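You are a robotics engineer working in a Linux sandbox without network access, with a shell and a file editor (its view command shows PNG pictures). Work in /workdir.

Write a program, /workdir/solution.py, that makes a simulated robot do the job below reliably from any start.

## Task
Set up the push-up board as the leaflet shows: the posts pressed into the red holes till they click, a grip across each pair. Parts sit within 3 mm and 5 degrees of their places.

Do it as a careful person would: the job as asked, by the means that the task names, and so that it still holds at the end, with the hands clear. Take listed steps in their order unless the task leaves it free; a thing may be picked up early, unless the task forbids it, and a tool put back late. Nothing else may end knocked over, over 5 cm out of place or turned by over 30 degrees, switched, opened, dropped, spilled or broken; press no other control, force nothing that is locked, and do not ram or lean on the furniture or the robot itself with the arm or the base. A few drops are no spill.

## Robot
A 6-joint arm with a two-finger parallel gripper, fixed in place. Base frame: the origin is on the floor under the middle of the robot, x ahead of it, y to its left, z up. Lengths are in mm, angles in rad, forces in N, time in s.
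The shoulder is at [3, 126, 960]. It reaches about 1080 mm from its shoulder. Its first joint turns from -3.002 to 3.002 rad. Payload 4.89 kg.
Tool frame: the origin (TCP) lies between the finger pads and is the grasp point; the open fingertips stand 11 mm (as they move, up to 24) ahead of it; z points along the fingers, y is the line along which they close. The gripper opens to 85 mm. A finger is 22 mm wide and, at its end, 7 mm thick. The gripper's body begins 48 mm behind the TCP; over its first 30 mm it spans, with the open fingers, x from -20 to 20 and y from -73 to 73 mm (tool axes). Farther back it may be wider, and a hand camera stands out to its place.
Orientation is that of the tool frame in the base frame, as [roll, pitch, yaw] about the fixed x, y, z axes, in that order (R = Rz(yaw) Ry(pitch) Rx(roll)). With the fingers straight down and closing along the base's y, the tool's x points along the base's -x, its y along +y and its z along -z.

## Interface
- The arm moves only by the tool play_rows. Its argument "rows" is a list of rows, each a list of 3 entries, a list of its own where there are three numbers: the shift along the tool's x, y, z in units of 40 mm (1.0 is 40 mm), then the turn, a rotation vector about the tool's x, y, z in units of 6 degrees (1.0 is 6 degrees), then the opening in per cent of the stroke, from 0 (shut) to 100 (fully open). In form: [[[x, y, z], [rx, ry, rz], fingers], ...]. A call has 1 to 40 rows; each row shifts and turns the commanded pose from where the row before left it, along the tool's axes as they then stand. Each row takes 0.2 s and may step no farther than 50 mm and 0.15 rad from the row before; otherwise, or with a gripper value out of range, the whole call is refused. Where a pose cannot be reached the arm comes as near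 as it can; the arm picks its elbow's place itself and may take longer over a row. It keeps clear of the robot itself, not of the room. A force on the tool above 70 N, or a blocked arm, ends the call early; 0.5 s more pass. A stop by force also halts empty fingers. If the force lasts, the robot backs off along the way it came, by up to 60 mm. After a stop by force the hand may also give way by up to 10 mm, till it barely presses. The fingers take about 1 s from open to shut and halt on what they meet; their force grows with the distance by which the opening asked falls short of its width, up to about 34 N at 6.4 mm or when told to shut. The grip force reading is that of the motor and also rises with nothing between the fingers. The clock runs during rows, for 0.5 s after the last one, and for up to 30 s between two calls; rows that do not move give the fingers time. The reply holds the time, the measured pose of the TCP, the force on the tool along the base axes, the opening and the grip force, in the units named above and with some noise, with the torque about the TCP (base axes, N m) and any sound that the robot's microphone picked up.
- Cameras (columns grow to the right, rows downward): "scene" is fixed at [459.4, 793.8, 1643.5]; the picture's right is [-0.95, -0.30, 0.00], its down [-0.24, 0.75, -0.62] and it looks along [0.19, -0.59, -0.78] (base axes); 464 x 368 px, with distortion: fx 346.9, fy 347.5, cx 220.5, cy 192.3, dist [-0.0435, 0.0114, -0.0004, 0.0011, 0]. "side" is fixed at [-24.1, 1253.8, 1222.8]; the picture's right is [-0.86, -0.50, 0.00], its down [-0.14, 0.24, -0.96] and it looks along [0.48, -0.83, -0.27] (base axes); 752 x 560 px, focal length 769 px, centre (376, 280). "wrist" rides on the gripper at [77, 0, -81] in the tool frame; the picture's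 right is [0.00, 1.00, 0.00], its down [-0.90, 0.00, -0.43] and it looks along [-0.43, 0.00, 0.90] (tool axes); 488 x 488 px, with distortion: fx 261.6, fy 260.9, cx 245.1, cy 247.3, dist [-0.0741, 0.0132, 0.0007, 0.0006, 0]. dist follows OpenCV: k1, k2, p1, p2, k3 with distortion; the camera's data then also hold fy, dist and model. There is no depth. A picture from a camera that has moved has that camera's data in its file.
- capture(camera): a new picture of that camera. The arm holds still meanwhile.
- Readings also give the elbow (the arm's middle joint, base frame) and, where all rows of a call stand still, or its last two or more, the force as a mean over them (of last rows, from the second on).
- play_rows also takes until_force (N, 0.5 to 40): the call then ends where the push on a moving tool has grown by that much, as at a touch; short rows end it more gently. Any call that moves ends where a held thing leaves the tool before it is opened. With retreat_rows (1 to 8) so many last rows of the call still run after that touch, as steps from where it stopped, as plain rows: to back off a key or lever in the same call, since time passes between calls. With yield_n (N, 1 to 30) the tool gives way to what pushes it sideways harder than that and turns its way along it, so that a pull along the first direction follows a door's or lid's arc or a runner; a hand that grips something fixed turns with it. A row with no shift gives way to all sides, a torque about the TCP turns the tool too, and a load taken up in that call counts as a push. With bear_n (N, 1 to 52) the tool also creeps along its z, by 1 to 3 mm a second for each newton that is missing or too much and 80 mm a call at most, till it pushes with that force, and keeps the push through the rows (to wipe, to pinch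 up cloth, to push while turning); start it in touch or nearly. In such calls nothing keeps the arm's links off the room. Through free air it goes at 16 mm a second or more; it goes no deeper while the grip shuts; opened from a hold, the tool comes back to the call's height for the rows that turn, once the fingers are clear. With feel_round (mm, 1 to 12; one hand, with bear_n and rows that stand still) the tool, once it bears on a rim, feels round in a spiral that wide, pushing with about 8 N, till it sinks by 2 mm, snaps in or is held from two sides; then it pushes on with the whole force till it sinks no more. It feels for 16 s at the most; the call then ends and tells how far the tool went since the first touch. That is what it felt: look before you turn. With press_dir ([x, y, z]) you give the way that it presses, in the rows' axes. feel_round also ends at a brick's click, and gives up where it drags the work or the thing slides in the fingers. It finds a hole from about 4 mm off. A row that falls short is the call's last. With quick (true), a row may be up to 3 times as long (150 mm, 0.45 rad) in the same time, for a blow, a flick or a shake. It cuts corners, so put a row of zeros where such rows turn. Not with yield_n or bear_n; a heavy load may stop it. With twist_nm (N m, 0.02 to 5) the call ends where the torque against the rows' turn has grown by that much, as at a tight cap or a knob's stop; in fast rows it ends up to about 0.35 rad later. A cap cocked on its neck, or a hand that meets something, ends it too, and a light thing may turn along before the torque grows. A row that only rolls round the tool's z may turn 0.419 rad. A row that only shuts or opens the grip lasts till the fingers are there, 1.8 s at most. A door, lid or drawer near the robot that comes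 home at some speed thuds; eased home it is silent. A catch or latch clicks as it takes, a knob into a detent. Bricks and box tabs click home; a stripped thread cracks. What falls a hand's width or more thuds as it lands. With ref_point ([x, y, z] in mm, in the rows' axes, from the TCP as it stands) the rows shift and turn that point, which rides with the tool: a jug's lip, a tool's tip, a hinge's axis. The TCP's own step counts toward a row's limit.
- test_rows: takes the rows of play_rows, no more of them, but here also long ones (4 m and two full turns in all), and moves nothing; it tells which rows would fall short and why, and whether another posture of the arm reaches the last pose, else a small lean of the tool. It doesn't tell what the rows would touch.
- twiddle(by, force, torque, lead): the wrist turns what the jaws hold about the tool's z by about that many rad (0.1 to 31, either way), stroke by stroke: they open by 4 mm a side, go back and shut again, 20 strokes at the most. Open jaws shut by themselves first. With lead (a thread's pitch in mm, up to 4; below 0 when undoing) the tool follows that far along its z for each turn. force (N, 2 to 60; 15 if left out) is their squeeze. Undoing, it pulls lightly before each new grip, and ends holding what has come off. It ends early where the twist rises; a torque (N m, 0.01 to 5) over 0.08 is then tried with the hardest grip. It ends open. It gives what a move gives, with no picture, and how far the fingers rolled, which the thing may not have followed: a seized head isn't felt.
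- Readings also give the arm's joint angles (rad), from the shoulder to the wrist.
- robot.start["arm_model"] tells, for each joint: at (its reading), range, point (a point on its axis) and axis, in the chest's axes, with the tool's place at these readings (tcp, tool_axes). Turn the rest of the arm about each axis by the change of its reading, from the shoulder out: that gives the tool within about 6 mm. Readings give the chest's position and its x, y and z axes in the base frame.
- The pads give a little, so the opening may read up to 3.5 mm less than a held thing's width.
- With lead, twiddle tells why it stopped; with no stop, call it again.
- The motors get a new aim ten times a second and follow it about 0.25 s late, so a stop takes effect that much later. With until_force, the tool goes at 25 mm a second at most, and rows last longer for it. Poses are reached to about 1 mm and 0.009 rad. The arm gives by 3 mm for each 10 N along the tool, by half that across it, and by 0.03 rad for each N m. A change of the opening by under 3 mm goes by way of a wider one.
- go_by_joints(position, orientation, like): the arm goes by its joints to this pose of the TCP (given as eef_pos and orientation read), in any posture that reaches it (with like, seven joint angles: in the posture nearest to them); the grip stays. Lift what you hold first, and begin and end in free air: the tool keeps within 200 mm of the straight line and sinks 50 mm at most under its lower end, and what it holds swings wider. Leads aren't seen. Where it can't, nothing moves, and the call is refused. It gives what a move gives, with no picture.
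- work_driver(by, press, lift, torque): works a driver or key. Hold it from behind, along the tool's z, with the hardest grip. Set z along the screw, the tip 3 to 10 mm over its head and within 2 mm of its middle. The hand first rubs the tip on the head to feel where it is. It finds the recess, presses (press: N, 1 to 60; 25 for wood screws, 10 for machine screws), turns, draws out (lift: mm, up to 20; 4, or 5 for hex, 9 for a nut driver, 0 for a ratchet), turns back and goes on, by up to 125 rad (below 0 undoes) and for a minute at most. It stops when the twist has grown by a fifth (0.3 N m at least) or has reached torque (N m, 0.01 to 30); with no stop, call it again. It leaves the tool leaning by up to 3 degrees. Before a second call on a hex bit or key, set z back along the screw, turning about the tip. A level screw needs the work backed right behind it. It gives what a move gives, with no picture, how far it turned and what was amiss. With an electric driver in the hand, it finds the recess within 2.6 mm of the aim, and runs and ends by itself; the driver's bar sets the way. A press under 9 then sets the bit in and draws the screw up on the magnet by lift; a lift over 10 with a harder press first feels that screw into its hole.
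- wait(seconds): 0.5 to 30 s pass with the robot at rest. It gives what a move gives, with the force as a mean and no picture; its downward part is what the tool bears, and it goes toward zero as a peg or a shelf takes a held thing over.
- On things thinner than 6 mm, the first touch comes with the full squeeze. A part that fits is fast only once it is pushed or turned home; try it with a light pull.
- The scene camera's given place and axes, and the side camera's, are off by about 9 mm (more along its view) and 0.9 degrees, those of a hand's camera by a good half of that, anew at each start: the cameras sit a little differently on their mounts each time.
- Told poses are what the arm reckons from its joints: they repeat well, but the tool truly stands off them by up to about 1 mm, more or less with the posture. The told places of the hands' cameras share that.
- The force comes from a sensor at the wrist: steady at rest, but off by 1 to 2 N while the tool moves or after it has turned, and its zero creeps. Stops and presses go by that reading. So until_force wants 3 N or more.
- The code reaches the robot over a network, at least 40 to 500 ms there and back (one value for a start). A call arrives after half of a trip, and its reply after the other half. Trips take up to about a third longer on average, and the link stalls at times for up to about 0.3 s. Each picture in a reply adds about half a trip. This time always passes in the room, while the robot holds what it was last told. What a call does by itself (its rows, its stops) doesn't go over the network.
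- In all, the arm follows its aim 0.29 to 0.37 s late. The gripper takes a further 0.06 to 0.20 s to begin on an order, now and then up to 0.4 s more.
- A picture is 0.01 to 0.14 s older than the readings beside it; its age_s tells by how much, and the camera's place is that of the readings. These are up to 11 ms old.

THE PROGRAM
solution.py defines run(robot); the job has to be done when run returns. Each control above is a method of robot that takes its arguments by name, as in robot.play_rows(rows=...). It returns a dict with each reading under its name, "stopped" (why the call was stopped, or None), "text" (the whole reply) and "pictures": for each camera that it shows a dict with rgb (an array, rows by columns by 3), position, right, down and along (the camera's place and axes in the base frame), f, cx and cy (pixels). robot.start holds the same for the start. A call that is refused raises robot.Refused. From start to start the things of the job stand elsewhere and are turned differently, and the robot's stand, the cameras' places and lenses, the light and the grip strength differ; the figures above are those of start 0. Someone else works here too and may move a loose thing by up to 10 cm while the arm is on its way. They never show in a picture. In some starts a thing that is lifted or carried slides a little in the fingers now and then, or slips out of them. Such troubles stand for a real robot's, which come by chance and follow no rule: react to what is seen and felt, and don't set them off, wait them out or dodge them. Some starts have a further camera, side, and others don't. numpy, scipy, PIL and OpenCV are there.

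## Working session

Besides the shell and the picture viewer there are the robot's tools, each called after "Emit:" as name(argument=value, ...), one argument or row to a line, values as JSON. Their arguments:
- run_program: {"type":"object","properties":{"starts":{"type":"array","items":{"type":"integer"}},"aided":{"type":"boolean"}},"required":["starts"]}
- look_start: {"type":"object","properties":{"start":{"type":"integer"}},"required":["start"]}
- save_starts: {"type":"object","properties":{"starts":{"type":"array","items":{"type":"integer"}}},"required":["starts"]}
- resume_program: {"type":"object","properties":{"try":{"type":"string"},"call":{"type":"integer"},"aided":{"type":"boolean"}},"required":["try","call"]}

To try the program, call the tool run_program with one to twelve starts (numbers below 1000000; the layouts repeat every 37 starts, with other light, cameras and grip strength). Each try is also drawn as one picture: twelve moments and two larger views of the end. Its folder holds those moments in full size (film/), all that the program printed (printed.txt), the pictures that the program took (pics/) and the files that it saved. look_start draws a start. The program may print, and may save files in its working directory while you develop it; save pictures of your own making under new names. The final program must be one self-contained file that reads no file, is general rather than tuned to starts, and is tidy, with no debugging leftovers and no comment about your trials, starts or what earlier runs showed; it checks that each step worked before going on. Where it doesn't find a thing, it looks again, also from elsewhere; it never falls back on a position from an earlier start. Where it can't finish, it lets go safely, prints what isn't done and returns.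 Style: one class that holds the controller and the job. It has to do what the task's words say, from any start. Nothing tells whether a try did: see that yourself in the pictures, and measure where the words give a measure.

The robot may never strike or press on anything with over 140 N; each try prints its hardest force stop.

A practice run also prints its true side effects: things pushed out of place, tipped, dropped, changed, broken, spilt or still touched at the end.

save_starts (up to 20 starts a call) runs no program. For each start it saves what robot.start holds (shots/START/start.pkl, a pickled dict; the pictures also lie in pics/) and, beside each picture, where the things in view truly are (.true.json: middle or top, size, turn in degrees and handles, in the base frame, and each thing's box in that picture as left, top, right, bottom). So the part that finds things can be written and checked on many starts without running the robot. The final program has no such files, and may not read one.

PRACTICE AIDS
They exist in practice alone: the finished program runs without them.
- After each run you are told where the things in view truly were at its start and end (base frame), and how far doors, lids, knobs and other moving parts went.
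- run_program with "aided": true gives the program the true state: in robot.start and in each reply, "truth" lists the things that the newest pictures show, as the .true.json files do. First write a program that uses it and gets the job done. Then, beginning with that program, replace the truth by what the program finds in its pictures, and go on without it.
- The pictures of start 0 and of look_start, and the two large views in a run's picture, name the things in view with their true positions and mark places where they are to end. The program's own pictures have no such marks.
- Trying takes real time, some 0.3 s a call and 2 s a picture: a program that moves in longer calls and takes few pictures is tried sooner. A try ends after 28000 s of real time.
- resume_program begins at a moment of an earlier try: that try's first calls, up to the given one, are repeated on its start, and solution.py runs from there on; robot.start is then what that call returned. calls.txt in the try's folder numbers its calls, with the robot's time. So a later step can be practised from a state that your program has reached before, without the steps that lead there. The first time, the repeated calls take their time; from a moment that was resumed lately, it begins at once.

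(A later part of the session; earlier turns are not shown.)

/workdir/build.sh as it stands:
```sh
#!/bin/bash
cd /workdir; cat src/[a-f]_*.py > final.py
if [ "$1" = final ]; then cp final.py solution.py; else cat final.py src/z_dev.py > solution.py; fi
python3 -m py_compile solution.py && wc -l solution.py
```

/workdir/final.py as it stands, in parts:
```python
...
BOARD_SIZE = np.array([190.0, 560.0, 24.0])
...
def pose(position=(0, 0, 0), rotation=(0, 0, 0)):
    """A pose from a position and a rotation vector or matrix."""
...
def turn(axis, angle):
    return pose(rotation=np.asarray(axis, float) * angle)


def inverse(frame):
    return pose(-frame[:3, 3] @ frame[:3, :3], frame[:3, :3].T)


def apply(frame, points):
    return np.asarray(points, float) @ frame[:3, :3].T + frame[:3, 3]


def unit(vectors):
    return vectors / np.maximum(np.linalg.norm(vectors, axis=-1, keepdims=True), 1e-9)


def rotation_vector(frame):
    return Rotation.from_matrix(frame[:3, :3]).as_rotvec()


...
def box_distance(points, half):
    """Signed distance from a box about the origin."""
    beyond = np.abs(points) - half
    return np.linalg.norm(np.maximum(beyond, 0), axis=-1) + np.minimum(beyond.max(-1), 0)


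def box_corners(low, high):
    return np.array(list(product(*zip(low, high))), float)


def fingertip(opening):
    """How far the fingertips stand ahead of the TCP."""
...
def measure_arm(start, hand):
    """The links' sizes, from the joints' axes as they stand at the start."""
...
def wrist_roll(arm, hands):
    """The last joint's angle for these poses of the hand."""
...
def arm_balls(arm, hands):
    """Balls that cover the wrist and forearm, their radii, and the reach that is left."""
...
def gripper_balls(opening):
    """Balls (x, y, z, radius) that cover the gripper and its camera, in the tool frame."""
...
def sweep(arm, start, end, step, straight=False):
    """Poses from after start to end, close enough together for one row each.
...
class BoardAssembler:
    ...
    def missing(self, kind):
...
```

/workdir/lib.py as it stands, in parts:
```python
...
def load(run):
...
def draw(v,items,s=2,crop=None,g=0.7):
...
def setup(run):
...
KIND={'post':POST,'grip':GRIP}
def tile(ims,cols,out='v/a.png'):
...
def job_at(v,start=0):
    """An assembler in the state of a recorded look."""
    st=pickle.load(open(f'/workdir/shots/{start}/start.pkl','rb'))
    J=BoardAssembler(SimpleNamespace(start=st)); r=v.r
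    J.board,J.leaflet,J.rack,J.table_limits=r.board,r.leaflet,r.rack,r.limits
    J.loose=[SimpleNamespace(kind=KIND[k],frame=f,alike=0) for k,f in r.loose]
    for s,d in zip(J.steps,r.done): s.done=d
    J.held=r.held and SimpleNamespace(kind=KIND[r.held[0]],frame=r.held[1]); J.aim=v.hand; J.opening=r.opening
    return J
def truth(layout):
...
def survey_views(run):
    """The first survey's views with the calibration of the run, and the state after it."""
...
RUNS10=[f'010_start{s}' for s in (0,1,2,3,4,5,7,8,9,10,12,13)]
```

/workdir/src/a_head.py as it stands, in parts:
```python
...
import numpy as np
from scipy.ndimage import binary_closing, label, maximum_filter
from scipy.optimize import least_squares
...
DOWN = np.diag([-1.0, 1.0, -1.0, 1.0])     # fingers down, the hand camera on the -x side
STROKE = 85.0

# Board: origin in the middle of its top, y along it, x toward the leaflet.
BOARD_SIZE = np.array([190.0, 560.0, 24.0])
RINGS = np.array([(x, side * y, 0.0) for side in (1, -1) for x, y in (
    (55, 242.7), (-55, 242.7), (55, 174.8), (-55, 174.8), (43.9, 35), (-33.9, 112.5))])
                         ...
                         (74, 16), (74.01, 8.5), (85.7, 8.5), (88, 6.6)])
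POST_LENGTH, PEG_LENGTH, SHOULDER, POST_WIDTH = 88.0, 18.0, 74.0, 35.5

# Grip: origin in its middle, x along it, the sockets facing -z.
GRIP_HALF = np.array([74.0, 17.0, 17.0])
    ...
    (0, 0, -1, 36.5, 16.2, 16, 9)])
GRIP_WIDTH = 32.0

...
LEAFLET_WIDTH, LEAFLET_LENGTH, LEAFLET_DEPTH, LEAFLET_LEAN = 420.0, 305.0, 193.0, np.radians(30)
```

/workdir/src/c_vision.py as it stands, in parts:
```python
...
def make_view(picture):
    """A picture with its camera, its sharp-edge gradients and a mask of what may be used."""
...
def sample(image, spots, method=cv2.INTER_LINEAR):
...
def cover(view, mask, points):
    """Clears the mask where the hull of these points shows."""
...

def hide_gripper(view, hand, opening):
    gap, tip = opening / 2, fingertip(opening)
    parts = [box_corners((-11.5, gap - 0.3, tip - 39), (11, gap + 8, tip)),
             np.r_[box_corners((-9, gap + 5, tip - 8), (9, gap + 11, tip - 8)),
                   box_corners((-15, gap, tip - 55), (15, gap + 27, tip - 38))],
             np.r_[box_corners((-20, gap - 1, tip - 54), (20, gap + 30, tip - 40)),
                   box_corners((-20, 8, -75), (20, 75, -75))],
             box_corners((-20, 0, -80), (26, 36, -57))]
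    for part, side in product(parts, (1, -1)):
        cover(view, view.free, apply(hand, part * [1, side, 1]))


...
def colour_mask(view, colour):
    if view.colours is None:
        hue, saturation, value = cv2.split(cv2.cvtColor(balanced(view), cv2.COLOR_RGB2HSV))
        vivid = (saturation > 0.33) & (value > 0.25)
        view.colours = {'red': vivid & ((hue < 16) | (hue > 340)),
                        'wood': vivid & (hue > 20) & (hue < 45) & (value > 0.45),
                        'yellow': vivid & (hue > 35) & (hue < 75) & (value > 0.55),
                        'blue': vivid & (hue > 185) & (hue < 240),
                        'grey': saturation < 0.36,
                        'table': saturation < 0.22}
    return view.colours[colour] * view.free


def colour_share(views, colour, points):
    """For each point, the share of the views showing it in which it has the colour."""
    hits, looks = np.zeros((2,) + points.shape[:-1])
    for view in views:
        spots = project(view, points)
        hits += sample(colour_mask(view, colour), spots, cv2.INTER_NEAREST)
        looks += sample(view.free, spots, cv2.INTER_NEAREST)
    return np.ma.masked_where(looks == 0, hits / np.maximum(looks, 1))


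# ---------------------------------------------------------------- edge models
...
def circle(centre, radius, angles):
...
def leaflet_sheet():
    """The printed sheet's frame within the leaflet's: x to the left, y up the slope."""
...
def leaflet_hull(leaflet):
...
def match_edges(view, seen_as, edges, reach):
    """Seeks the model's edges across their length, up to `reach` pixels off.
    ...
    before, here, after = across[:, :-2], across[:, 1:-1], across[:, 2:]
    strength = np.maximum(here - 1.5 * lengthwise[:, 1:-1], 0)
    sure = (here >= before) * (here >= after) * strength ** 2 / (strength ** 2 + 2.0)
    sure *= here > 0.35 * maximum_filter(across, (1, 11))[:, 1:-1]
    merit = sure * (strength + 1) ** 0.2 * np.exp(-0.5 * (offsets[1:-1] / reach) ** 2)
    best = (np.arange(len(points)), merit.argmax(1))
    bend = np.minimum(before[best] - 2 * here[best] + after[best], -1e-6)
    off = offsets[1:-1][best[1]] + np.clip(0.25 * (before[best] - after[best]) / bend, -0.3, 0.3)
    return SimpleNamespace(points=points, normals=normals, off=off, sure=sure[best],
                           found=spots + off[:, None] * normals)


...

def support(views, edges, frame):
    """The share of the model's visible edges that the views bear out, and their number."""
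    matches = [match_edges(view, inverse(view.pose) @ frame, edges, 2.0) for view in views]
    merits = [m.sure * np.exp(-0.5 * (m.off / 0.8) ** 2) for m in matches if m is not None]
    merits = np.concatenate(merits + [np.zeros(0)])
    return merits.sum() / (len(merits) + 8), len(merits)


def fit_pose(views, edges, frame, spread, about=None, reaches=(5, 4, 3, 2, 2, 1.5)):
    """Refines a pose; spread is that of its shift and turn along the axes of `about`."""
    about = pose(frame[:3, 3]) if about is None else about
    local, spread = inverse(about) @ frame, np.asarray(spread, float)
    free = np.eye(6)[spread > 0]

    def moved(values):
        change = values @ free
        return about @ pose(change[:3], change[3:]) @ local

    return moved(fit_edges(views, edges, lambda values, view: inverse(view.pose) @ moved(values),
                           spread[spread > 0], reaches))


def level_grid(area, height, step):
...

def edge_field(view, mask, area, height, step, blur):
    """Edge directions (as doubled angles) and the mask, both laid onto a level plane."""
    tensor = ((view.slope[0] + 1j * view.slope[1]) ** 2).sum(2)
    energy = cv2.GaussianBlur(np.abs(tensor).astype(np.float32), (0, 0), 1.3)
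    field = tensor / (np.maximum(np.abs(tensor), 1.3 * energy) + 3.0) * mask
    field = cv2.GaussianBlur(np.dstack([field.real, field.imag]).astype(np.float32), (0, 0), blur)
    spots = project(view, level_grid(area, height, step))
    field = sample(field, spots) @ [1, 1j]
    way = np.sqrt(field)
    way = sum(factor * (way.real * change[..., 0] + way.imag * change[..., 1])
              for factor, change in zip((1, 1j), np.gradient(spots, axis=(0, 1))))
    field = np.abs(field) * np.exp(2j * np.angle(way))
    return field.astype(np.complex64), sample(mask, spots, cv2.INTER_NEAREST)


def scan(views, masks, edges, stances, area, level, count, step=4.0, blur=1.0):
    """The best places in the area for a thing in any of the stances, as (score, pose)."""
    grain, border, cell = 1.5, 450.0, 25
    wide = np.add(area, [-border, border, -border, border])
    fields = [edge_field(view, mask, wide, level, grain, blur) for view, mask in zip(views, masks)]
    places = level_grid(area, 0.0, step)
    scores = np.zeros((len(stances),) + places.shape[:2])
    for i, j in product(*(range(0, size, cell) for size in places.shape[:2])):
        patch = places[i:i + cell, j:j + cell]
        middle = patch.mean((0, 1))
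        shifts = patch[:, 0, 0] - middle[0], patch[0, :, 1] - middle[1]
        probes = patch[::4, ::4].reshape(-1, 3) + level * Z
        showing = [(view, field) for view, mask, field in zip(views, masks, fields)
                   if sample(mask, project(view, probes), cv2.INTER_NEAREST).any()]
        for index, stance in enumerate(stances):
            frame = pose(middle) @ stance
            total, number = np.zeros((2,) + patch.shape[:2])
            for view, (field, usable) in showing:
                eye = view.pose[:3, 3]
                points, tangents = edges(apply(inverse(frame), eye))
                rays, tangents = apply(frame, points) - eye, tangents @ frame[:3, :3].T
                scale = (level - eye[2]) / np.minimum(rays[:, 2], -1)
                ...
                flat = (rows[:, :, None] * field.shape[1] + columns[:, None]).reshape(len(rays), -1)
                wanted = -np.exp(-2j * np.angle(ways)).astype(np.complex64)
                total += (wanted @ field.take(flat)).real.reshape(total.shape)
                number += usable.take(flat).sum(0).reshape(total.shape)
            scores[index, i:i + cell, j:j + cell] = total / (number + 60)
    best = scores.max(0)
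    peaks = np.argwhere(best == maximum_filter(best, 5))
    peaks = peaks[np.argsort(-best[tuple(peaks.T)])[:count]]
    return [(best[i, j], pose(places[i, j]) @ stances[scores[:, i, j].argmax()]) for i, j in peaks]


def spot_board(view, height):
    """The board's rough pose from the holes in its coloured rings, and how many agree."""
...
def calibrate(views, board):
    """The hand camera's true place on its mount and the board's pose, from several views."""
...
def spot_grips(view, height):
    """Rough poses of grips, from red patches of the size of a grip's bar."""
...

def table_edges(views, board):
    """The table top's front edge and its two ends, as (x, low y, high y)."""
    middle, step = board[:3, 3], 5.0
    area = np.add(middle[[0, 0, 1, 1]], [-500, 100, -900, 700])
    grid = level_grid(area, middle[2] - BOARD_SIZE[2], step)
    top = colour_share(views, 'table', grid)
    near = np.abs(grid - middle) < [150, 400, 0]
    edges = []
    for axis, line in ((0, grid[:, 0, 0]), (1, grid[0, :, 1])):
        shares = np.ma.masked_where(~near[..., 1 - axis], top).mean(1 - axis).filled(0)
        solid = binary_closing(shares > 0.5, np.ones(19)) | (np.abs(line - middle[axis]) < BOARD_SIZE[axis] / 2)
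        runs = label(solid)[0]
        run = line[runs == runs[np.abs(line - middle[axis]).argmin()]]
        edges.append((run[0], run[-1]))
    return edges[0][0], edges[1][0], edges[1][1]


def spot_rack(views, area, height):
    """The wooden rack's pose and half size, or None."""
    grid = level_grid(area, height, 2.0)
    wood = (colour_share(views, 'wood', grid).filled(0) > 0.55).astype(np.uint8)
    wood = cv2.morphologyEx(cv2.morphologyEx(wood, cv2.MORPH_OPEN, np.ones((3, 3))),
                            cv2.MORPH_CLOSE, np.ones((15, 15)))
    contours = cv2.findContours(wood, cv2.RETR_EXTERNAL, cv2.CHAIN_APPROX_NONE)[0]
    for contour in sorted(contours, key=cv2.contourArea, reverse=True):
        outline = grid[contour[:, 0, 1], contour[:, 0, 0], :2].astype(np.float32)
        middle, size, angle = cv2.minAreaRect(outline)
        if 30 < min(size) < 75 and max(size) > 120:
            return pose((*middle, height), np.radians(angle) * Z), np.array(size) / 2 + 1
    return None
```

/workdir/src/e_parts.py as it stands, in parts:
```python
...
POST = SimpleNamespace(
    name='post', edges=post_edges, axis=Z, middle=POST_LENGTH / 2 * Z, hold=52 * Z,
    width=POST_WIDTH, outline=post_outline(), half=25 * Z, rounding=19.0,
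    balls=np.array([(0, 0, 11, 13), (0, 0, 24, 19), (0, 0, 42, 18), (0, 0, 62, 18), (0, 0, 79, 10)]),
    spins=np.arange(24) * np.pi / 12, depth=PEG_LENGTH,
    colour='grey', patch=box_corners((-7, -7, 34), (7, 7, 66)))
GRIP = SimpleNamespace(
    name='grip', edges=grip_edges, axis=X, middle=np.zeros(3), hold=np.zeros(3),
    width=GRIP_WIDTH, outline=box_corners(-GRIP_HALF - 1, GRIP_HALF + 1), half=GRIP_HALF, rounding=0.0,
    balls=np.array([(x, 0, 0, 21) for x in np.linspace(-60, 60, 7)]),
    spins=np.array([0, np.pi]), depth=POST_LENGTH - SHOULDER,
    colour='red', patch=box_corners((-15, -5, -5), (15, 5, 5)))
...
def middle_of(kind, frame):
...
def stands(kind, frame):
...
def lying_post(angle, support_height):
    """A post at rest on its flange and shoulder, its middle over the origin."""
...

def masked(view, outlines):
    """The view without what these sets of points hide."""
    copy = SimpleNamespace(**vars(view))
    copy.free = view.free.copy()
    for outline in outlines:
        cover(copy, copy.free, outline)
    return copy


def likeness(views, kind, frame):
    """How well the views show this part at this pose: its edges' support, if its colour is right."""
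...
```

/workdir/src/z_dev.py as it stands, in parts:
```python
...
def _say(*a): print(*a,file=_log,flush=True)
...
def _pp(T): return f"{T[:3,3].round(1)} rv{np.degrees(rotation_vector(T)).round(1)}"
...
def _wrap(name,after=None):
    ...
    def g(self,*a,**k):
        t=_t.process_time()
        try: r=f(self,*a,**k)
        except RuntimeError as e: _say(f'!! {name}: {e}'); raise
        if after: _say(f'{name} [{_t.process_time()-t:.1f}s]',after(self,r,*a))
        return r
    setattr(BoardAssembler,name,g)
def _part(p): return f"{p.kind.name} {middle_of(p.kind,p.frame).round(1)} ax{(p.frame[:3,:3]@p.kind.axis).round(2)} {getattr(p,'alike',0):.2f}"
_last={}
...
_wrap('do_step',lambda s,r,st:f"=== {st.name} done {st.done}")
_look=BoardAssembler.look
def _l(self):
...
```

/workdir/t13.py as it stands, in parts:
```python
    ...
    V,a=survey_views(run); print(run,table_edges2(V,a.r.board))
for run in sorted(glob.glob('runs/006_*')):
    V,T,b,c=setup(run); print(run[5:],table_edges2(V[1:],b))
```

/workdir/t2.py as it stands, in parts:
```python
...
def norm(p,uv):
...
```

```bash
cd /workdir && python3 - <<'E'
s=open('src/c_vision.py').read()
a=s.index('def table_edges'); b=s.index('def spot_rack')
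s=s[:a]+'''def table_edges(views, board):
    """The table top's front edge and its two ends, as (x, low y, high y)."""
    middle, step = board[:3, 3], 2.0
    area = np.add(middle[[0, 0, 1, 1]], [-450, 250, -900, 700])
    hull = apply(board, box_corners(-BOARD_SIZE / 2 - 10, BOARD_SIZE / 2 + 10) - BOARD_SIZE[2] / 2 * Z)
    field, looks = np.sum([edge_field(view, masked(view, [hull]).free, area, middle[2] - BOARD_SIZE[2], step, 1)
                           for view in views], 0).real
    grid = level_grid(area, middle[2], step) - middle
    limits = []
    for axis, side in ((0, -1), (1, -1), (1, 1)):
        near = np.abs(grid[..., 1 - axis]) < (400, 190)[axis]
        straightness = (1, -1)[axis] * (field * near).sum(1 - axis) / ((looks * near).sum(1 - axis) + 50)
        outward = side * grid[..., axis].mean(1 - axis)
        straightness[outward < BOARD_SIZE[axis] / 2] = 0
        limits.append(middle[axis] + side * outward[straightness >= 0.85 * straightness.max()].max())
    return tuple(limits)


'''+s[b:]
s=s.replace("""                        'grey': saturation < 0.36,
                        'table': saturation < 0.22}""","""                        'grey': saturation < 0.42}""")
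s=s.replace("""    return SimpleNamespace(points=points, normals=normals, off=off, sure=sure[best],
""","""    return SimpleNamespace(points=points, tangents=tangents, normals=normals, off=off, sure=sure[best],
""")
a=s.index('def support'); b=s.index('def fit_pose')
s=s[:a]+'''def support(views, edges, frame, axis=X):
    """The share of the model's visible edges that the views bear out, and their number.

    The edges along the axis and those across it count alike, however many there are of each.
    """
    borne, counts = np.zeros((2, 2))
    for view in views:
        match = match_edges(view, inverse(view.pose) @ frame, edges, 2.0)
        if match is not None:
            group = (np.abs(match.tangents @ axis) > 0.7).astype(int)
            borne += np.bincount(group, match.sure * np.exp(-0.5 * (match.off / 0.9) ** 2), 2)
            counts += np.bincount(group, minlength=2)
    return np.sqrt(np.prod(borne / (counts + 3))), counts.sum()


'''+s[b:]
a=s.index('def hide_gripper')
s=s[:a]+'''def masked(view, outlines):
    """The view without what these sets of points hide."""
    copy = SimpleNamespace(**vars(view))
    copy.free = view.free.copy()
    for outline in outlines:
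        cover(copy, copy.free, outline)
    return copy


'''+s[a:]
open('src/c_vision.py','w').write(s)
s=open('src/e_parts.py').read()
s=s[:s.index('def masked')]+'''def best_fit(views, kind, roughs, spread, about=None):
    """The support and the pose of the best of the fits that begin at these rough poses."""
    fits = [fit_pose(views, kind.edges, rough, spread,
                     pose(middle_of(kind, rough)) if about is None else about, (7, 5, 4, 3, 2, 2, 1.5))
            for rough in roughs]
    return max(((support(views, kind.edges, fit, kind.axis)[0], fit) for fit in fits), key=lambda fit: fit[0])


def locate(views, kind, rough, slides=(0,), free=False):
    """Refines a loose part's pose; unless free, it stays at about its height and slope."""
    tilt = 0.2 if free else 0.01
    upright = kind is POST and stands(kind, rough)
    spread = [5, 5, 6 if free else 1.5, tilt, tilt, 0.0 if upright else 0.15]
    return best_fit(views, kind, [rough @ pose(slide * kind.axis) for slide in slides], spread)
'''
open('src/e_parts.py','w').write(s)
E
cat > t14.py <<'E'
from lib import *
import sys
def test(name,views,board,leaflet,lim,T):
    views=[masked(v,[leaflet_hull(leaflet)]) for v in views]; table=board[2,3]-24
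    G=[np.array(t['centre']) for t in T if 'grip' in t['name']]; P=[np.array(t['centre']) for t in T if 'post' in t['name']]
    out={}; false=[]; t0=time.time()
    for v in views:
        for r in spot_grips(v,table+17):
            s,f=locate(views,GRIP,r,range(-16,17,8)); s,f=locate(views,GRIP,f,(0,-4,4))
            d=[np.linalg.norm(f[:3,3]-g) for g in G]; c=colour_share(views,'red',apply(f,GRIP.patch)).mean()
            if min(d)<30: out.setdefault(int(np.argmin(d)),[]).append(f'{min(d):.0f}/{s:.2f}')
            else: false.append((round(s,2),round(float(c),1)))
    line=f'{name} G {out} F {sorted(false)[-1:]} {time.time()-t0:.1f}s'
    front,low,high=lim; ang=np.arange(24)*np.pi/12
    for st in ([pose((table+2)*Z)],[lying_post(a,table) for a in ang]):
        res={};false=[]
        for _,r in scan(views,[v.free for v in views],post_edges,st,(front,front+620,low,high),middle_of(POST,st[0])[2],14,step=3.0 if len(st)==1 else 4.0,blur=1.2):
            s,f=locate(views,POST,r,(0,) if len(st)==1 else (0,-6,6)); s,f=locate(views,POST,f); m=middle_of(POST,f)
            d=[np.linalg.norm(m-g) for g in P]; c=colour_share(views,'grey',apply(f,POST.patch)).filled(0).mean()
            if min(d)<8: res[np.argmin(d)]=max(res.get(np.argmin(d),0),round(s,2))
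            elif min(np.linalg.norm(m-g) for g in G)>85 and min(d)>45: false.append((round(float(s),2),round(float(c),1)))
        line+=f' | P {[float(x) for x in res.values()]} F {sorted(false)[-2:]}'
    print(line.replace('np.float64','').replace("'",''),flush=True)
if sys.argv[1]=='a':
  for run in RUNS10:
    V,a=survey_views(run); test(run[4:],V,a.r.board,a.r.leaflet,table_edges(V,a.r.board),truth(int(run.split('start')[1])))
else:
  for run in sorted(glob.glob('runs/006_*')):
    V,T,b,c=setup(run); V=V[1:]; T=truth(int(run.split('start')[1]))
    l=[t for t in T if t['name']=='leaflet'][0]; L=pose((*l['centre'][:2],740),np.radians(l['yaw']+90)*Z)@pose(-96.5*X)
    test(run[9:],V,b,L,table_edges(V,b),T)
E
export OMP_NUM_THREADS=1; python3 t14.py a > v/a.txt 2>&1 & python3 t14.py b > v/b.txt 2>&1; wait; cat v/a.txt v/b.txt
```

```text
start0 G {1: [1/0.35], 0: [1/0.90]} F [] 2.3s | P [0.66, 0.66, 0.57, 0.52] F [(0.21, 0.4), (0.22, 0.3)] | P [] F [(0.53, 0.0), (0.53, 0.0)]
start1 G {1: [2/0.86, 2/0.86], 0: [1/0.83, 1/0.83]} F [] 5.1s | P [0.65, 0.75, 0.73, 0.51] F [(0.24, 0.9), (0.35, 0.4)] | P [] F [(0.56, 0.0), (0.65, 0.0)]
start2 G {0: [2/0.78], 1: [3/0.85, 2/0.85]} F [] 3.0s | P [0.68, 0.72, 0.71, 0.56] F [(0.52, 0.0), (0.57, 0.0)] | P [] F [(0.51, 0.0), (0.52, 0.0)]
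start3 G {1: [2/0.79, 5/0.12], 0: [1/0.87, 1/0.88]} F [] 3.7s | P [0.67, 0.57, 0.67, 0.68] F [(0.47, 0.0), (0.51, 0.2)] | P [] F [(0.56, 0.0), (0.56, 0.0)]
start4 G {1: [1/0.83], 0: [1/0.81, 1/0.81]} F [((0.42), 1.0)] 3.7s | P [0.65, 0.72, 0.71, 0.46] F [(0.26, 0.4), (0.32, 1.0)] | P [] F [(0.61, 0.0), (0.65, 0.0)]
start5 G {1: [1/0.82], 0: [2/0.86, 2/0.86]} F [] 3.1s | P [0.65, 0.66, 0.64, 0.57] F [(0.21, 0.4), (0.27, 1.0)] | P [] F [(0.57, 0.0), (0.58, 0.0)]
start7 G {1: [2/0.77, 2/0.59, 17/0.14], 0: [2/0.80, 2/0.80]} F [] 5.5s | P [0.61, 0.67, 0.51, 0.53] F [(0.2, 0.5), (0.24, 0.9)] | P [] F [(0.51, 0.0), (0.56, 0.0)]
start8 G {1: [3/0.82, 3/0.82, 22/0.15], 0: [3/0.77, 2/0.77]} F [((0.49), 1.0)] 6.4s | P [0.57, 0.56, 0.42, 0.41] F [(0.28, 0.6), (0.29, 0.4)] | P [] F [(0.53, 0.0), (0.53, 0.0)]
start9 G {1: [1/0.82], 0: [2/0.77, 2/0.77]} F [] 3.1s | P [0.57, 0.68, 0.51, 0.46] F [(0.23, 0.9), (0.31, 0.0)] | P [] F [(0.41, 0.0), (0.44, 0.0)]
start10 G {1: [3/0.85, 17/0.12], 0: [2/0.88, 2/0.88]} F [] 4.3s | P [0.59, 0.73, 0.75, 0.54] F [(0.24, 0.5), (0.34, 0.9)] | P [] F [(0.66, 0.0), (0.67, 0.0)]
start12 G {1: [2/0.78], 0: [2/0.85, 2/0.85]} F [] 3.4s | P [0.76, 0.55, 0.6, 0.61] F [(0.38, 0.0), (0.38, 0.5)] | P [] F [(0.58, 0.0), (0.61, 0.0)]
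start13 G {1: [1/0.81, 18/0.33, 12/0.16], 0: [2/0.86, 2/0.86]} F [((0.28), 1.0)] 5.3s | P [0.72, 0.7, 0.47, 0.56] F [(0.42, 0.4), (0.5, 0.2)] | P [] F [(0.6, 0.0), (0.63, 0.0)]
Traceback (most recent call last):
  File "/workdir/t14.py", line 30, in <module>
    l=[t for t in T if t['name']=='leaflet'][0]; L=pose((*l['centre'][:2],740),np.radians(l['yaw']+90)*Z)@pose(-96.5*X)
      ~~~~~~~~~~~~~~~~~~~~~~~~~~~~~~~~~~~~~~^^^
IndexError: list index out of range
```

```bash
cd /workdir && cat > t12.py <<'E'
from lib import *
V,a=survey_views('010_start0'); print([(t['centre'],t['yaw']) for t in truth(0) if 'grip' in t['name']])
G=[pose(t['centre'],np.radians(t['yaw'])*Z) for t in truth(0) if 'grip' in t['name']]
ims=[draw(masked(v,[leaflet_hull(a.r.leaflet)]),[(grip_edges,g) for g in G],1) for v in V[:2]]
W=looks('010_start0'); print(grep:=[l[:330] for l in open('runs/010_start0/dev.txt') if l.startswith('find_parts')][:4])
ims+=[draw(W[41],[(grip_edges,f) for k,f in W[41].r.loose if k=='grip'],1)]
tile(ims,3)
E
python3 t12.py; grep -E "^  #(4[0-9]|5[0-9]|6[0-9]) capture \[" runs/010_start0/dev.txt
```

```text
[([620.0, -316.0, 757.0], -89.0), ([881.0, -284.0, 757.0], 135.0)]
['find_parts [2.9s] grip [ 619.8 -317.4  757.5] ax[ 0.02 -1.   -0.  ] 0.88 | grip [ 863.3 -276.5  781.6] ax[ 0.81 -0.59 -0.  ] 0.34 | post [685.1 536.8 788.2] ax[0. 0. 1.] 0.62 | post [568.  552.8 784.2] ax[ 0.   -0.01  1.  ] 0.56 | post [587.5 329.  783.8] ax[0.   0.01 1.  ] 0.62 | post [593.1 473.8 783.6] ax[0.01 0.   1.  ] 0.55', 'find_parts [3.3s] grip [1462.1 -129.2  758.3] ax[ 1.    0.01 -0.  ] 0.43 | grip [ 880.9 -286.1  756.4] ax[ 0.71 -0.71 -0.  ] 0.77 | grip [ 619.2 -317.1  757.5] ax[ 0.02 -1.   -0.  ] 0.88 | post [568.1 552.8 784.4] ax[ 0. -0.  1.] 0.58 | post [593.2 473.8 784. ] ax[0.01 0.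   1.  ] 0.52 | post [ 619.1 -247.5  786. ] ax[ 0. -0.  1.', 'find_parts [3.5s] grip [1463.1 -129.5  758.4] ax[ 1.  0. -0.] 0.43 | grip [ 873.3 -289.7  756.9] ax[ 0.54 -0.84  0.  ] 0.83 | grip [ 619.4 -317.1  757.5] ax[ 0.02 -1.   -0.  ] 0.88 | post [568.  552.9 783.7] ax[ 0.01 -0.01  1.  ] 0.59 | post [593.  473.8 783.4] ax[ 0.01 -0.    1.  ] 0.55 | post [ 619.5 -247.5  786.1] ax[-0. -0. ', 'find_parts [3.2s] grip [ 619.6 -317.3  757.7] ax[ 0.02 -1.   -0.  ] 0.90 | post [593.  474.  783.3] ax[ 0.01 -0.    1.  ] 0.52 | post [ 618.1 -248.2  786.1] ax[-0.  0.  1.] 0.34\n']
  #41 capture [('post', 675, 443, 790, 0)]
  #67 capture [('grip', 874, -289, 757, 0)]
```

View /workdir/v/a.png

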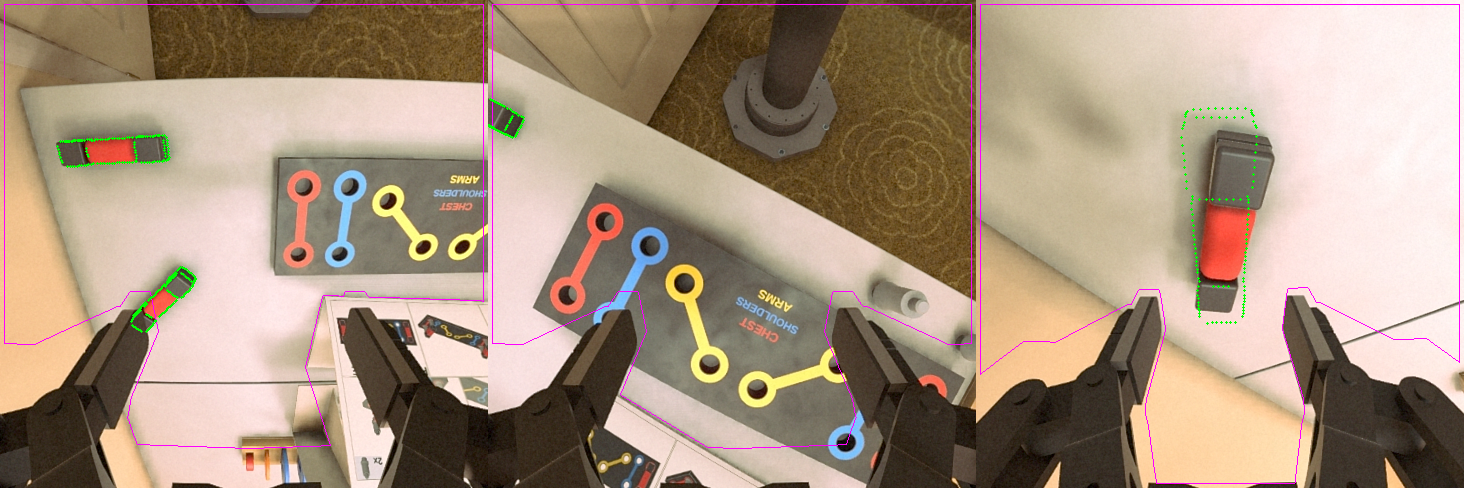

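```bash
cd /workdir && cp -r src src_v1 && cat > src/e_parts.py <<'E'


# ---------------------------------------------------------------- the parts

def post_outline():
    angles = np.arange(12) * np.pi / 6
    return np.concatenate([circle(height * Z, radius, angles)[0] for height, radius in
                           ((0, 13.5), (21, 20.5), (SHOULDER, 17.5), (POST_LENGTH, 10))])


# Of each kind: the long axis, a rounded box and balls that cover it, the spins about its seat's
# axis in which it fits, how deep it sinks there, and a patch of it with its colour.
POST = SimpleNamespace(
    name='post', edges=post_edges, axis=Z, middle=POST_LENGTH / 2 * Z, hold=52 * Z,
    width=POST_WIDTH, outline=post_outline(), half=25 * Z, rounding=19.0,
    balls=np.array([(0, 0, 11, 13), (0, 0, 24, 19), (0, 0, 42, 18), (0, 0, 62, 18), (0, 0, 79, 10)]),
    spins=np.arange(24) * np.pi / 12, depth=PEG_LENGTH,
    colour='grey', patch=box_corners((-7, -7, 34), (7, 7, 66)), likely=0.36, sure=0.45)
GRIP = SimpleNamespace(
    name='grip', edges=grip_edges, axis=X, middle=np.zeros(3), hold=np.zeros(3),
    width=GRIP_WIDTH, outline=box_corners(-GRIP_HALF - 1, GRIP_HALF + 1), half=GRIP_HALF, rounding=0.0,
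    balls=np.array([(x, 0, 0, 21) for x in np.linspace(-60, 60, 7)]),
    spins=np.array([0, np.pi]), depth=POST_LENGTH - SHOULDER,
    colour='red', patch=box_corners((-15, -5, -5), (15, 5, 5)), likely=0.42, sure=0.6)


def make_part(kind, frame, score=1.0):
    return SimpleNamespace(kind=kind, frame=frame, score=score)


def leaflet_steps():
    """The leaflet's steps in order, each with its part's place in the board's frame."""
    steps = []
    for name, (far, near) in (('left', RINGS[0:2]), ('right', RINGS[6:8])):
        posts = [SimpleNamespace(name=f'{row} {name} post', kind=POST, seat=pose(ring - PEG_LENGTH * Z),
                                 needs=[], done=False, tries=0)
                 for row, ring in (('far', far), ('near', near))]
        top = (far + near) / 2 + (SHOULDER - PEG_LENGTH + GRIP_HALF[2]) * Z
        steps += posts + [SimpleNamespace(name=f'{name} grip', kind=GRIP, seat=pose(top),
                                          needs=posts, done=False, tries=0)]
    return steps


def middle_of(kind, frame):
    return apply(frame, kind.middle)


def outline_of(part):
    return apply(part.frame, part.kind.outline)


def stands(kind, frame):
    return abs(frame[2, :3] @ kind.axis) > 0.75


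def overlap(part, other):
    centres = apply(inverse(other.frame) @ part.frame, part.kind.balls[:, :3]) - other.kind.middle
    return box_distance(centres, other.kind.half).min() < other.kind.rounding + 4


def lying(kind, height, count=24, tilt=0.0):
    """Poses of a part that lies on a level, turned every way, its middle over the origin."""
    if kind is GRIP:
        rest = pose(GRIP_HALF[2] * Z) @ turn(Y, tilt)
    else:
        rest = pose(17.5 * Z) @ turn(Y, POST_LYING_TILT + tilt) @ pose(-POST.middle)
    return [pose(height * Z, angle * Z) @ rest for angle in np.arange(count) * 2 * np.pi / count]


def grasps(kind, frame):
    """Poses of the hand that hold the part, and a cost for leaning or holding it off its middle."""
    axis, spot = frame[:3, :3] @ kind.axis, apply(frame, kind.hold)
    hands, costs = [], []
    if stands(kind, frame):
        up = axis * np.sign(axis[2])
        across = unit(np.cross(up, X))
        top = pose(spot + (8 if kind is POST else 50) * up, np.c_[np.cross(across, up), across, up])
        for spin, lean in product(POST.spins, np.radians([0, 12, -12, 22, -22, 30, -30, 37, 44])):
            hands.append(top @ turn(Z, spin) @ turn(Y, -lean) @ DOWN)
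            costs.append(30 * abs(lean))
    else:
        across = unit(np.cross(Z, axis))
        bed = pose(spot, np.c_[axis, across, np.cross(axis, across)])
        shifts = (0, 22, -22) if kind is GRIP else (0, 9)
        for spin, lean, shift in product((0, np.pi), np.radians(np.arange(-60, 61, 7.5)), shifts):
            back = fingertip(kind.width) + (11 * abs(np.sin(lean)) - 12) / np.cos(lean)
            hands.append(bed @ pose(shift * X) @ turn(Z, spin) @ turn(Y, -lean) @ DOWN @ pose(-back * Z))
            costs.append(30 * abs(lean) + abs(shift))
    return np.array(hands), np.array(costs)


def squeezed(kind, frame):
    """A part's pose in the tool frame once the fingers have squared it and centred it."""
    axis = unit(frame[:3, :3] @ kind.axis * [1, 0, 1])
    if kind is POST:
        square = pose(rotation=np.c_[np.cross(Y, axis), Y, axis])
    else:
        square = pose(rotation=np.c_[axis, Y, np.cross(axis, Y)])
        square = square @ turn(X, np.pi / 2 * np.round(np.arctan2(-frame[1, 2], frame[1, 1]) / (np.pi / 2)))
    return pose(apply(frame, kind.hold) * [1, 0, 1]) @ square @ pose(-kind.hold)


def best_fit(views, kind, roughs, spread, about=None):
    """The part at the best of the fits that begin at these rough poses."""
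    fits = [fit_pose(views, kind.edges, rough, spread,
                     pose(middle_of(kind, rough)) if about is None else about, (7, 5, 4, 3, 2, 2, 1.5))
            for rough in roughs]
    return max((make_part(kind, fit, support(views, kind.edges, fit, kind.axis)[0]) for fit in fits),
               key=lambda part: part.score)


def locate(views, kind, rough, reach=0, free=False):
    """Refines a loose part's pose, also from up to `reach` along its length.

    Unless free, the part stays at about its height and slope.
    """
    tilt = 0.2 if free else 0.01
    upright = kind is POST and stands(kind, rough)
    spread = [5, 5, 6 if free else 1.5, tilt, tilt, 0.0 if upright else 0.15]
    slides = [0] if upright and not free else range(-reach, reach + 1, 6)
    return best_fit(views, kind, [rough @ pose(slide * kind.axis) for slide in slides], spread)


def recognise(views, kind, rough):
    """The part that may be at this rough pose; its score is 0 where the colour is wrong."""
    def coloured(frame):
        return colour_share(views, kind.colour, apply(frame, kind.patch)).filled(0).mean() > 0.65

    if not coloured(rough):
        return make_part(kind, rough, 0.0)
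    part = locate(views, kind, locate(views, kind, rough, 12 if kind is GRIP else 6).frame)
    if 0.15 < part.score < kind.sure + 0.1:
        askew = locate(views, kind, locate(views, kind, part.frame, 6, free=True).frame, free=True)
        part = askew if askew.score > part.score + 0.15 else part
    return part if coloured(part.frame) else make_part(kind, rough, 0.0)
E
cat > src/f_job.py <<'E'


# ---------------------------------------------------------------- the job

NOMINAL_BOARD_HEIGHT = 764.0    # a first guess; the height is then measured
# Where the hand goes to look round: place in the board's frame, yaw and lean.
FRONT_VIEWS = [((-60, -330, 305), 0, 0), ((-70, -60, 235), 0.5, -0.45),
               ((-110, 140, 235), -0.3, 0.2), ((-40, 340, 285), 0, 0)]
CORNER_VIEWS = [((170, 380, 210), -0.5, 0.1), ((-60, 300, 215), -1.57, -0.3), ((170, -400, 210), 0.3, 0.1)]
OTHER_VIEWS = [((-80, -420, 190), 0, -0.3), ((-130, -150, 190), -0.6, -0.3), ((90, -150, 190), 0.8, 0),
               ((40, 60, 190), 0, -0.1), ((-130, 330, 190), 0.6, -0.3), ((90, 420, 170), -1.2, 0)]
BLANK_SPOT = (-40, 0, 0)        # where the board has no holes
WIDE, NARROW = 56.0, 44.0       # openings with which the fingers go round a part
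LIFT, HOVER = 45.0, 22.0
STILL_THERE = 0.3               # the least support for a part whose place is known
MAX_TRIES = 7


class BoardAssembler:
    """Controls the arm and does the job. A step that goes wrong raises RuntimeError."""

    def __init__(self, robot):
        self.robot = robot
        self.reading = robot.start
        self.aim = self.measured()
        self.opening = STROKE
        self.clicked = False
        self.arm = measure_arm(robot.start, self.aim)
        self.mount = inverse(self.aim) @ make_view(robot.start['pictures']['wrist']).told
        self.correction = np.eye(4)
        self.board = self.leaflet = self.rack = self.table_limits = None
        self.calibrated = self.mapped = False
        self.loose = []
        self.held = None
        self.mishaps = 0        # with the part that is held now
        self.steps = leaflet_steps()

    # ------------------------------------------------------------ moving

    def measured(self):
        return pose(self.reading['eef_pos'],
                    Rotation.from_euler('xyz', self.reading['orientation']).as_matrix())

    def play(self, hands, **options):
        """Runs the hand through these poses. Tells whether it went all the way."""
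        for first in range(0, len(hands), 40):
            rows, aim = [], self.aim
            for hand in hands[first:first + 40]:
                step, aim = inverse(aim) @ hand, hand
                rows.append([(step[:3, 3] / 40).tolist(), (np.degrees(rotation_vector(step)) / 6).tolist(),
                             float(100 * self.opening / STROKE)])
            self.reading = self.robot.play_rows(rows=rows, **options)
            text = self.reading['text']
            self.clicked |= any(line.startswith('heard') and ('snap' in line or 'click' in line)
                                for line in text.splitlines())
            halted = bool(self.reading['stopped']) or 'out of reach' in text
            self.aim = aim if options and not halted and 'bear_n' not in options else self.measured()
            if halted:
                return False
        return True

    def follow(self, hands, **options):
        if not self.play(hands, **options):
            raise RuntimeError(self.reading['stopped'] or 'the arm fell short')

    def line(self, *corners, step=30.0):
        """Poses along straight lines from where the hand is."""
        ends = [self.aim, *corners]
        return np.concatenate([sweep(self.arm, start, end, step, straight=True)
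                               for start, end in zip(ends, ends[1:])])

    def set_fingers(self, opening):
        self.opening = opening
        self.play([self.aim] * 2)

    def holds(self, kind):
        return abs(self.reading['opening'] - kind.width) < 6 and self.reading['finger_force'] > 10

    # ------------------------------------------------------------ the room

    @property
    def table_height(self):
        return self.board[2, 3] - BOARD_SIZE[2]

    def placed(self):
        return [make_part(step.kind, self.board @ step.seat) for step in self.steps if step.done]

    def obstacles(self, skip=None):
        """Rounded boxes: pose, half size, rounding, and what a mm of room from each is worth."""
        boxes = [(pose((self.table_height - 500) * Z), (3000, 3000, 500), 0, 4),
                 (self.board @ pose(-BOARD_SIZE[2] / 2 * Z), BOARD_SIZE / 2, 0, 3)]
        if self.leaflet is not None:
            sheet, foot = np.array([LEAFLET_WIDTH / 2, LEAFLET_LENGTH / 2, 60]), LEAFLET_DEPTH / 2
            boxes += [(pose((self.table_limits[1] - 500) * Y), (3000, 500, 3000), 12, 1),
                      (self.leaflet @ leaflet_sheet() @ pose(sheet * [0, 1, 1]), sheet, 4, 1),
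                      (self.leaflet @ pose(foot * X), (foot, sheet[0], 3), 2, 2)]
        if self.rack is not None:
            boxes.append((self.rack[0] @ pose(-10 * Z), (*self.rack[1], 11), 0, 2))
        return boxes + [(part.frame @ pose(part.kind.middle), part.kind.half, part.kind.rounding, 1)
                        for part in self.loose + self.placed() if part is not skip]

    def distances(self, points, skip=None):
        """From these points to each obstacle, along a new last axis."""
        return np.stack([box_distance(apply(inverse(frame), points), half) - rounding
                         for frame, half, rounding, _ in self.obstacles(skip)], -1)

    def gaps(self, hands, opening, load=None, skip=None):
        """How far arm, hand and load stay from each obstacle at each pose; below 0 is no good."""
        hands = np.reshape(hands, (-1, 4, 4))
        balls = gripper_balls(opening)
        if load is not None:
            balls = np.r_[balls, np.c_[apply(load.frame, load.kind.balls[:, :3]), load.kind.balls[:, 3]]]
        links, radii, spare = arm_balls(self.arm, hands)
        centres = np.concatenate(
            [hands[:, None, :3, 3] + balls[:, :3] @ hands[:, :3, :3].transpose(0, 2, 1), links], 1)
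        gaps = (self.distances(centres, skip) - np.r_[balls[:, 3], radii][:, None]).min(1)
        gaps *= [worth for *_, worth in self.obstacles(skip)]
        limits = np.minimum(3 * spare - 15, 300 * (self.arm.roll_limit - np.abs(wrist_roll(self.arm, hands))))
        return np.c_[gaps, limits]

    def over_table(self, points):
        """How far inside the table's open edges these points lie."""
        front, _, high = self.table_limits
        return np.minimum(points[..., 0] - front, high - points[..., 1])

    def ground(self, points):
        """The height of the board or table under these points."""
        inside = (np.abs(apply(inverse(self.board), points)[..., :2]) < BOARD_SIZE[:2] / 2).all(-1)
        return self.table_height + BOARD_SIZE[2] * inside

    # ------------------------------------------------------------ planning

    def way_cost(self, corners):
        """A way's length; with a load, more where that is high up or near the table's edge."""
        ends = np.array([corner[:3, 3] for corner in corners])
        weights = 1.0
        if self.held is not None:
            points = np.linspace(ends[:-1], ends[1:], 12)
            hanging = -(outline_of(self.held) @ corners[0][2, :3]).min()
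            fall = np.maximum(points[..., 2] - hanging - self.ground(points), 0)
            weights = ((1 + fall / 20) * (1 + 6 * np.exp(-self.over_table(points) / 60))).mean(0)
        return (np.linalg.norm(np.diff(ends, axis=0), axis=1) * weights).sum()

    def hops(self, start, end):
        """Ways from one pose to another, straight or over the top, as (cost, corners), best first."""
        ways = [[start, end]]
        for rise, inward in product((0, 30, 60, 100, 160, 240), (0, 0.8)):
            level = max(start[2, 3], end[2, 3]) + rise
            raised = [pose((level - hand[2, 3]) * (Z + inward * unit((self.arm.base - hand[:3, 3]) * [1, 1, 0])))
                      @ hand for hand in (start, end) if level > hand[2, 3] + 1]
            if raised:
                ways.append([start, *raised, end])
        return sorted(((self.way_cost(way), way) for way in ways), key=lambda hop: hop[0])

    def route(self, target, margin):
        """The corners of the best way that keeps this margin, or near its ends, what they have."""
        width = self.held.kind.width if self.held else self.opening
        ends = np.array([self.aim, target])
        at_ends = self.gaps(ends, width, self.held)

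        def free(corners):
            hands = np.concatenate([sweep(self.arm, *leg, 15) for leg in zip(corners, corners[1:])])
            away = np.linalg.norm(hands[:, None, :3, 3] - ends[:, :3, 3], axis=2)
            wanted = np.minimum((at_ends - 3 + margin / 150 * away[..., None]).min(1), margin)
            return (self.gaps(hands, width, self.held) >= wanted).all()

        def best_hop(start, end, limit):
            return next(((cost, corners[1:]) for cost, corners in self.hops(start, end)
                         if cost < limit and free(corners)), (np.inf, []))

        least, best = best_hop(self.aim, target, np.inf)
        direct = sweep(self.arm, self.aim, target, 20)
        aside = unit(np.cross(Z, (target - self.aim)[:3, 3]))
        vias = [pose(detour * aside) @ direct[int(share * (len(direct) - 1))] for share, detour
                in product((0.15, 0.3, 0.45, 0.6, 0.8), (0, 40, -40, 85, -85, 130, -130, 190, -190))]
        if self.held:
            vias = [pose((ends[:, 2, 3].min() - via[2, 3]) * Z) @ via for via in vias]
        for via in sorted(vias, key=lambda via: self.way_cost([self.aim, via, target])):
            if self.way_cost([self.aim, via, target]) < 0.9 * least and free([via, via]):
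                cost, first = best_hop(self.aim, via, least)
                more, second = best_hop(via, target, least - cost)
                if cost + more < 0.9 * least:
                    least, best = cost + more, first + second
        return best

    def travel(self, target):
        """Goes to the target with room on all sides; a load goes low and away from the table's edge."""
        margin = 22 if self.held else 35
        corners = self.route(target, margin) or self.route(target, margin / 3)
        if not corners:
            raise RuntimeError('no free way for the arm')
        legs = [sweep(self.arm, *leg, 25 if self.held else 40) for leg in zip([self.aim, *corners], corners)]
        self.follow(np.concatenate([np.r_[leg, leg[-1:]] for leg in legs])[:-1])

    def awkwardness(self, stages, openings, skip=None):
        """A cost for each way of passing through the stages; infinite where one doesn't fit."""
        room = np.min([self.gaps(hands, opening, skip=skip).min(1) for hands, opening in zip(stages, openings)], 0)
        spare = np.min([arm_balls(self.arm, hands)[2] for hands in stages], 0)
        cost = (1.5 * np.maximum(20 - room, 0) + 0.5 * np.maximum(35 - spare, 0)
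                + 3 * np.abs(wrist_roll(self.arm, stages[0])))
        return np.where(room > 2, cost, np.inf)

    def lead_in(self, hands, part):
        """The poses from which the open hand comes to these grasps: aloft, and just before."""
        before = hands @ pose(-40 * Z)
        balls = gripper_balls(WIDE)
        lowest = (before[:, 2, 3:] + before[:, 2, :3] @ balls[:, :3].T - balls[:, 3]).min(1)
        clear = max(self.table_height + POST_LENGTH, outline_of(part)[:, 2].max()) + 14
        aloft = before.copy()
        aloft[:, 2, 3] += np.maximum(clear - lowest, 0)
        return aloft, before

    def grasp_costs(self, part, hands, opening):
        aloft, before = self.lead_in(hands, part)
        stages = [hands, (hands + before) / 2, before, (before + aloft) / 2, aloft, hands, pose(LIFT * Z) @ hands]
        return self.awkwardness(stages, [opening] * 5 + [part.kind.width] * 2, skip=part)

    def placing_costs(self, kind, hands, skip=None):
        stages = [hands, pose(LIFT * Z) @ hands, hands @ pose(-40 * Z)]
        lean = np.arccos(np.clip(-hands[:, 2, 2], -1, 1))
        return np.where(lean < 1.1, 30 * lean + self.awkwardness(stages, [WIDE, kind.width, WIDE], skip), np.inf)

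    def best_placing(self, kind, in_hand, seat, skip=None):
        """The cost and the hand's pose with which a part held like this best goes to its seat."""
        hands = np.array([seat @ turn(Z, spin) @ inverse(in_hand) for spin in kind.spins])
        costs = self.placing_costs(kind, hands, skip)
        return costs.min(), hands[costs.argmin()]

    def best_grasp(self, part, seat=None):
        """The best grasp of a part; with a seat, one from which the part can go there."""
        hands, extra = grasps(part.kind, part.frame)
        best = SimpleNamespace(cost=np.inf, part=part)
        placings = {}
        for opening, penalty in ((WIDE, 0), (NARROW, 20)):
            costs = self.grasp_costs(part, hands, opening) + extra + penalty if penalty < best.cost else []
            for index in np.argsort(costs):
                cost, in_hand = costs[index], squeezed(part.kind, inverse(hands[index]) @ part.frame)
                if cost >= best.cost:
                    break
                if seat is not None:
                    key = tuple(np.round(in_hand, 1).ravel())
                    if key not in placings:
                        placings[key] = self.best_placing(part.kind, in_hand, seat, part)[0]
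                    cost += placings[key]
                if cost < best.cost:
                    best = SimpleNamespace(cost=cost, part=part, hand=hands[index], opening=opening)
        return best

    def resting_hand(self, seat=None):
        """The hand's pose that sets the held part down where it can best be taken for its seat."""
        kind = self.held.kind
        front, low, high = self.table_limits
        spots = level_grid((front + 110, front + 400, low + 120, high - 110), self.table_height, 45).reshape(-1, 3)
        spots = spots[np.argsort(np.linalg.norm(spots - self.aim[:3, 3], axis=1))]
        spots = spots[self.distances(spots + 15 * Z)[:, 1:].min(1) > 80][:6]
        blank = apply(self.board, BLANK_SPOT)
        if self.distances(blank + 15 * Z)[2:].min() > 80:
            spots = np.r_[blank[None], spots]
        in_hand = squeezed(kind, self.held.frame)
        stances = lying(kind, 0, 12)
        if kind is POST:
            stances += [stance @ turn(Z, np.pi) for stance in stances] + [turn(Z, spin) for spin in kind.spins]
        for spot in spots:
            rests = pose(spot) @ np.array(stances)
            costs = self.placing_costs(kind, rests @ inverse(in_hand))
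            for index in np.flatnonzero(np.isfinite(costs)) if seat is not None else []:
                costs[index] += self.best_grasp(make_part(kind, rests[index]), seat).cost
            if np.isfinite(costs.min()):
                return rests[costs.argmin()] @ inverse(in_hand)
        raise RuntimeError(f'no place to set the {kind.name} down')

    # ------------------------------------------------------------ looking

    def look(self):
        view = make_view(self.robot.capture(camera='wrist')['pictures']['wrist'])
        view.hand = view.told @ inverse(self.mount)
        view.pose = view.told @ self.correction
        hide_gripper(view, view.hand, self.reading['opening'])
        return view

    def past_load(self, view):
        return masked(view, [apply(view.hand, outline_of(self.held))]) if self.held else view

    def look_from(self, vantages):
        """Pictures from places over the board, drawn in toward the robot where need be."""
        views = []
        for place, yaw, lean in vantages:
            hand = self.board @ pose(place, yaw * Z) @ turn(Y, -lean) @ DOWN
            inward = unit((self.arm.base - hand[:3, 3]) * [1, 1, 0])
            for shift in range(0, 300, 25):
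                nearer = pose(shift * inward) @ hand
                if self.gaps(nearer, self.opening, self.held).min() > 30:
                    self.travel(nearer)
                    views.append(self.past_load(self.look()))
                    break
        return views

    def find_board(self):
        """The board's rough pose, from the first pictures or else from over the table."""
        sightings = [spot_board(make_view(picture), NOMINAL_BOARD_HEIGHT)
                     for picture in self.robot.start['pictures'].values()]
        for place in ((480, 200, 1150), (430, -150, 1150), (330, 480, 1150), (600, 150, 1200)):
            if max(count for _, count in sightings) < 7:
                self.follow(self.line(pose((place[2] - self.aim[2, 3]) * Z) @ self.aim, pose(place) @ DOWN))
                sightings.append(spot_board(self.look(), NOMINAL_BOARD_HEIGHT))
        self.board = max(sightings, key=lambda sighting: sighting[1])[0]
        if self.board is None:
            raise RuntimeError('the board is not to be seen')

    def map_room(self, views):
        """Finds the board, the table's edges, the leaflet and the rack."""
        board, count = max((spot_board(view, self.board[2, 3]) for view in views),
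                           key=lambda sighting: sighting[1])
        if not count:
            raise RuntimeError('the board is not to be seen')
        if self.calibrated:
            self.board = fit_pose(views, board_edges, board, [5, 5, 0, 0, 0, 0.02])
        else:
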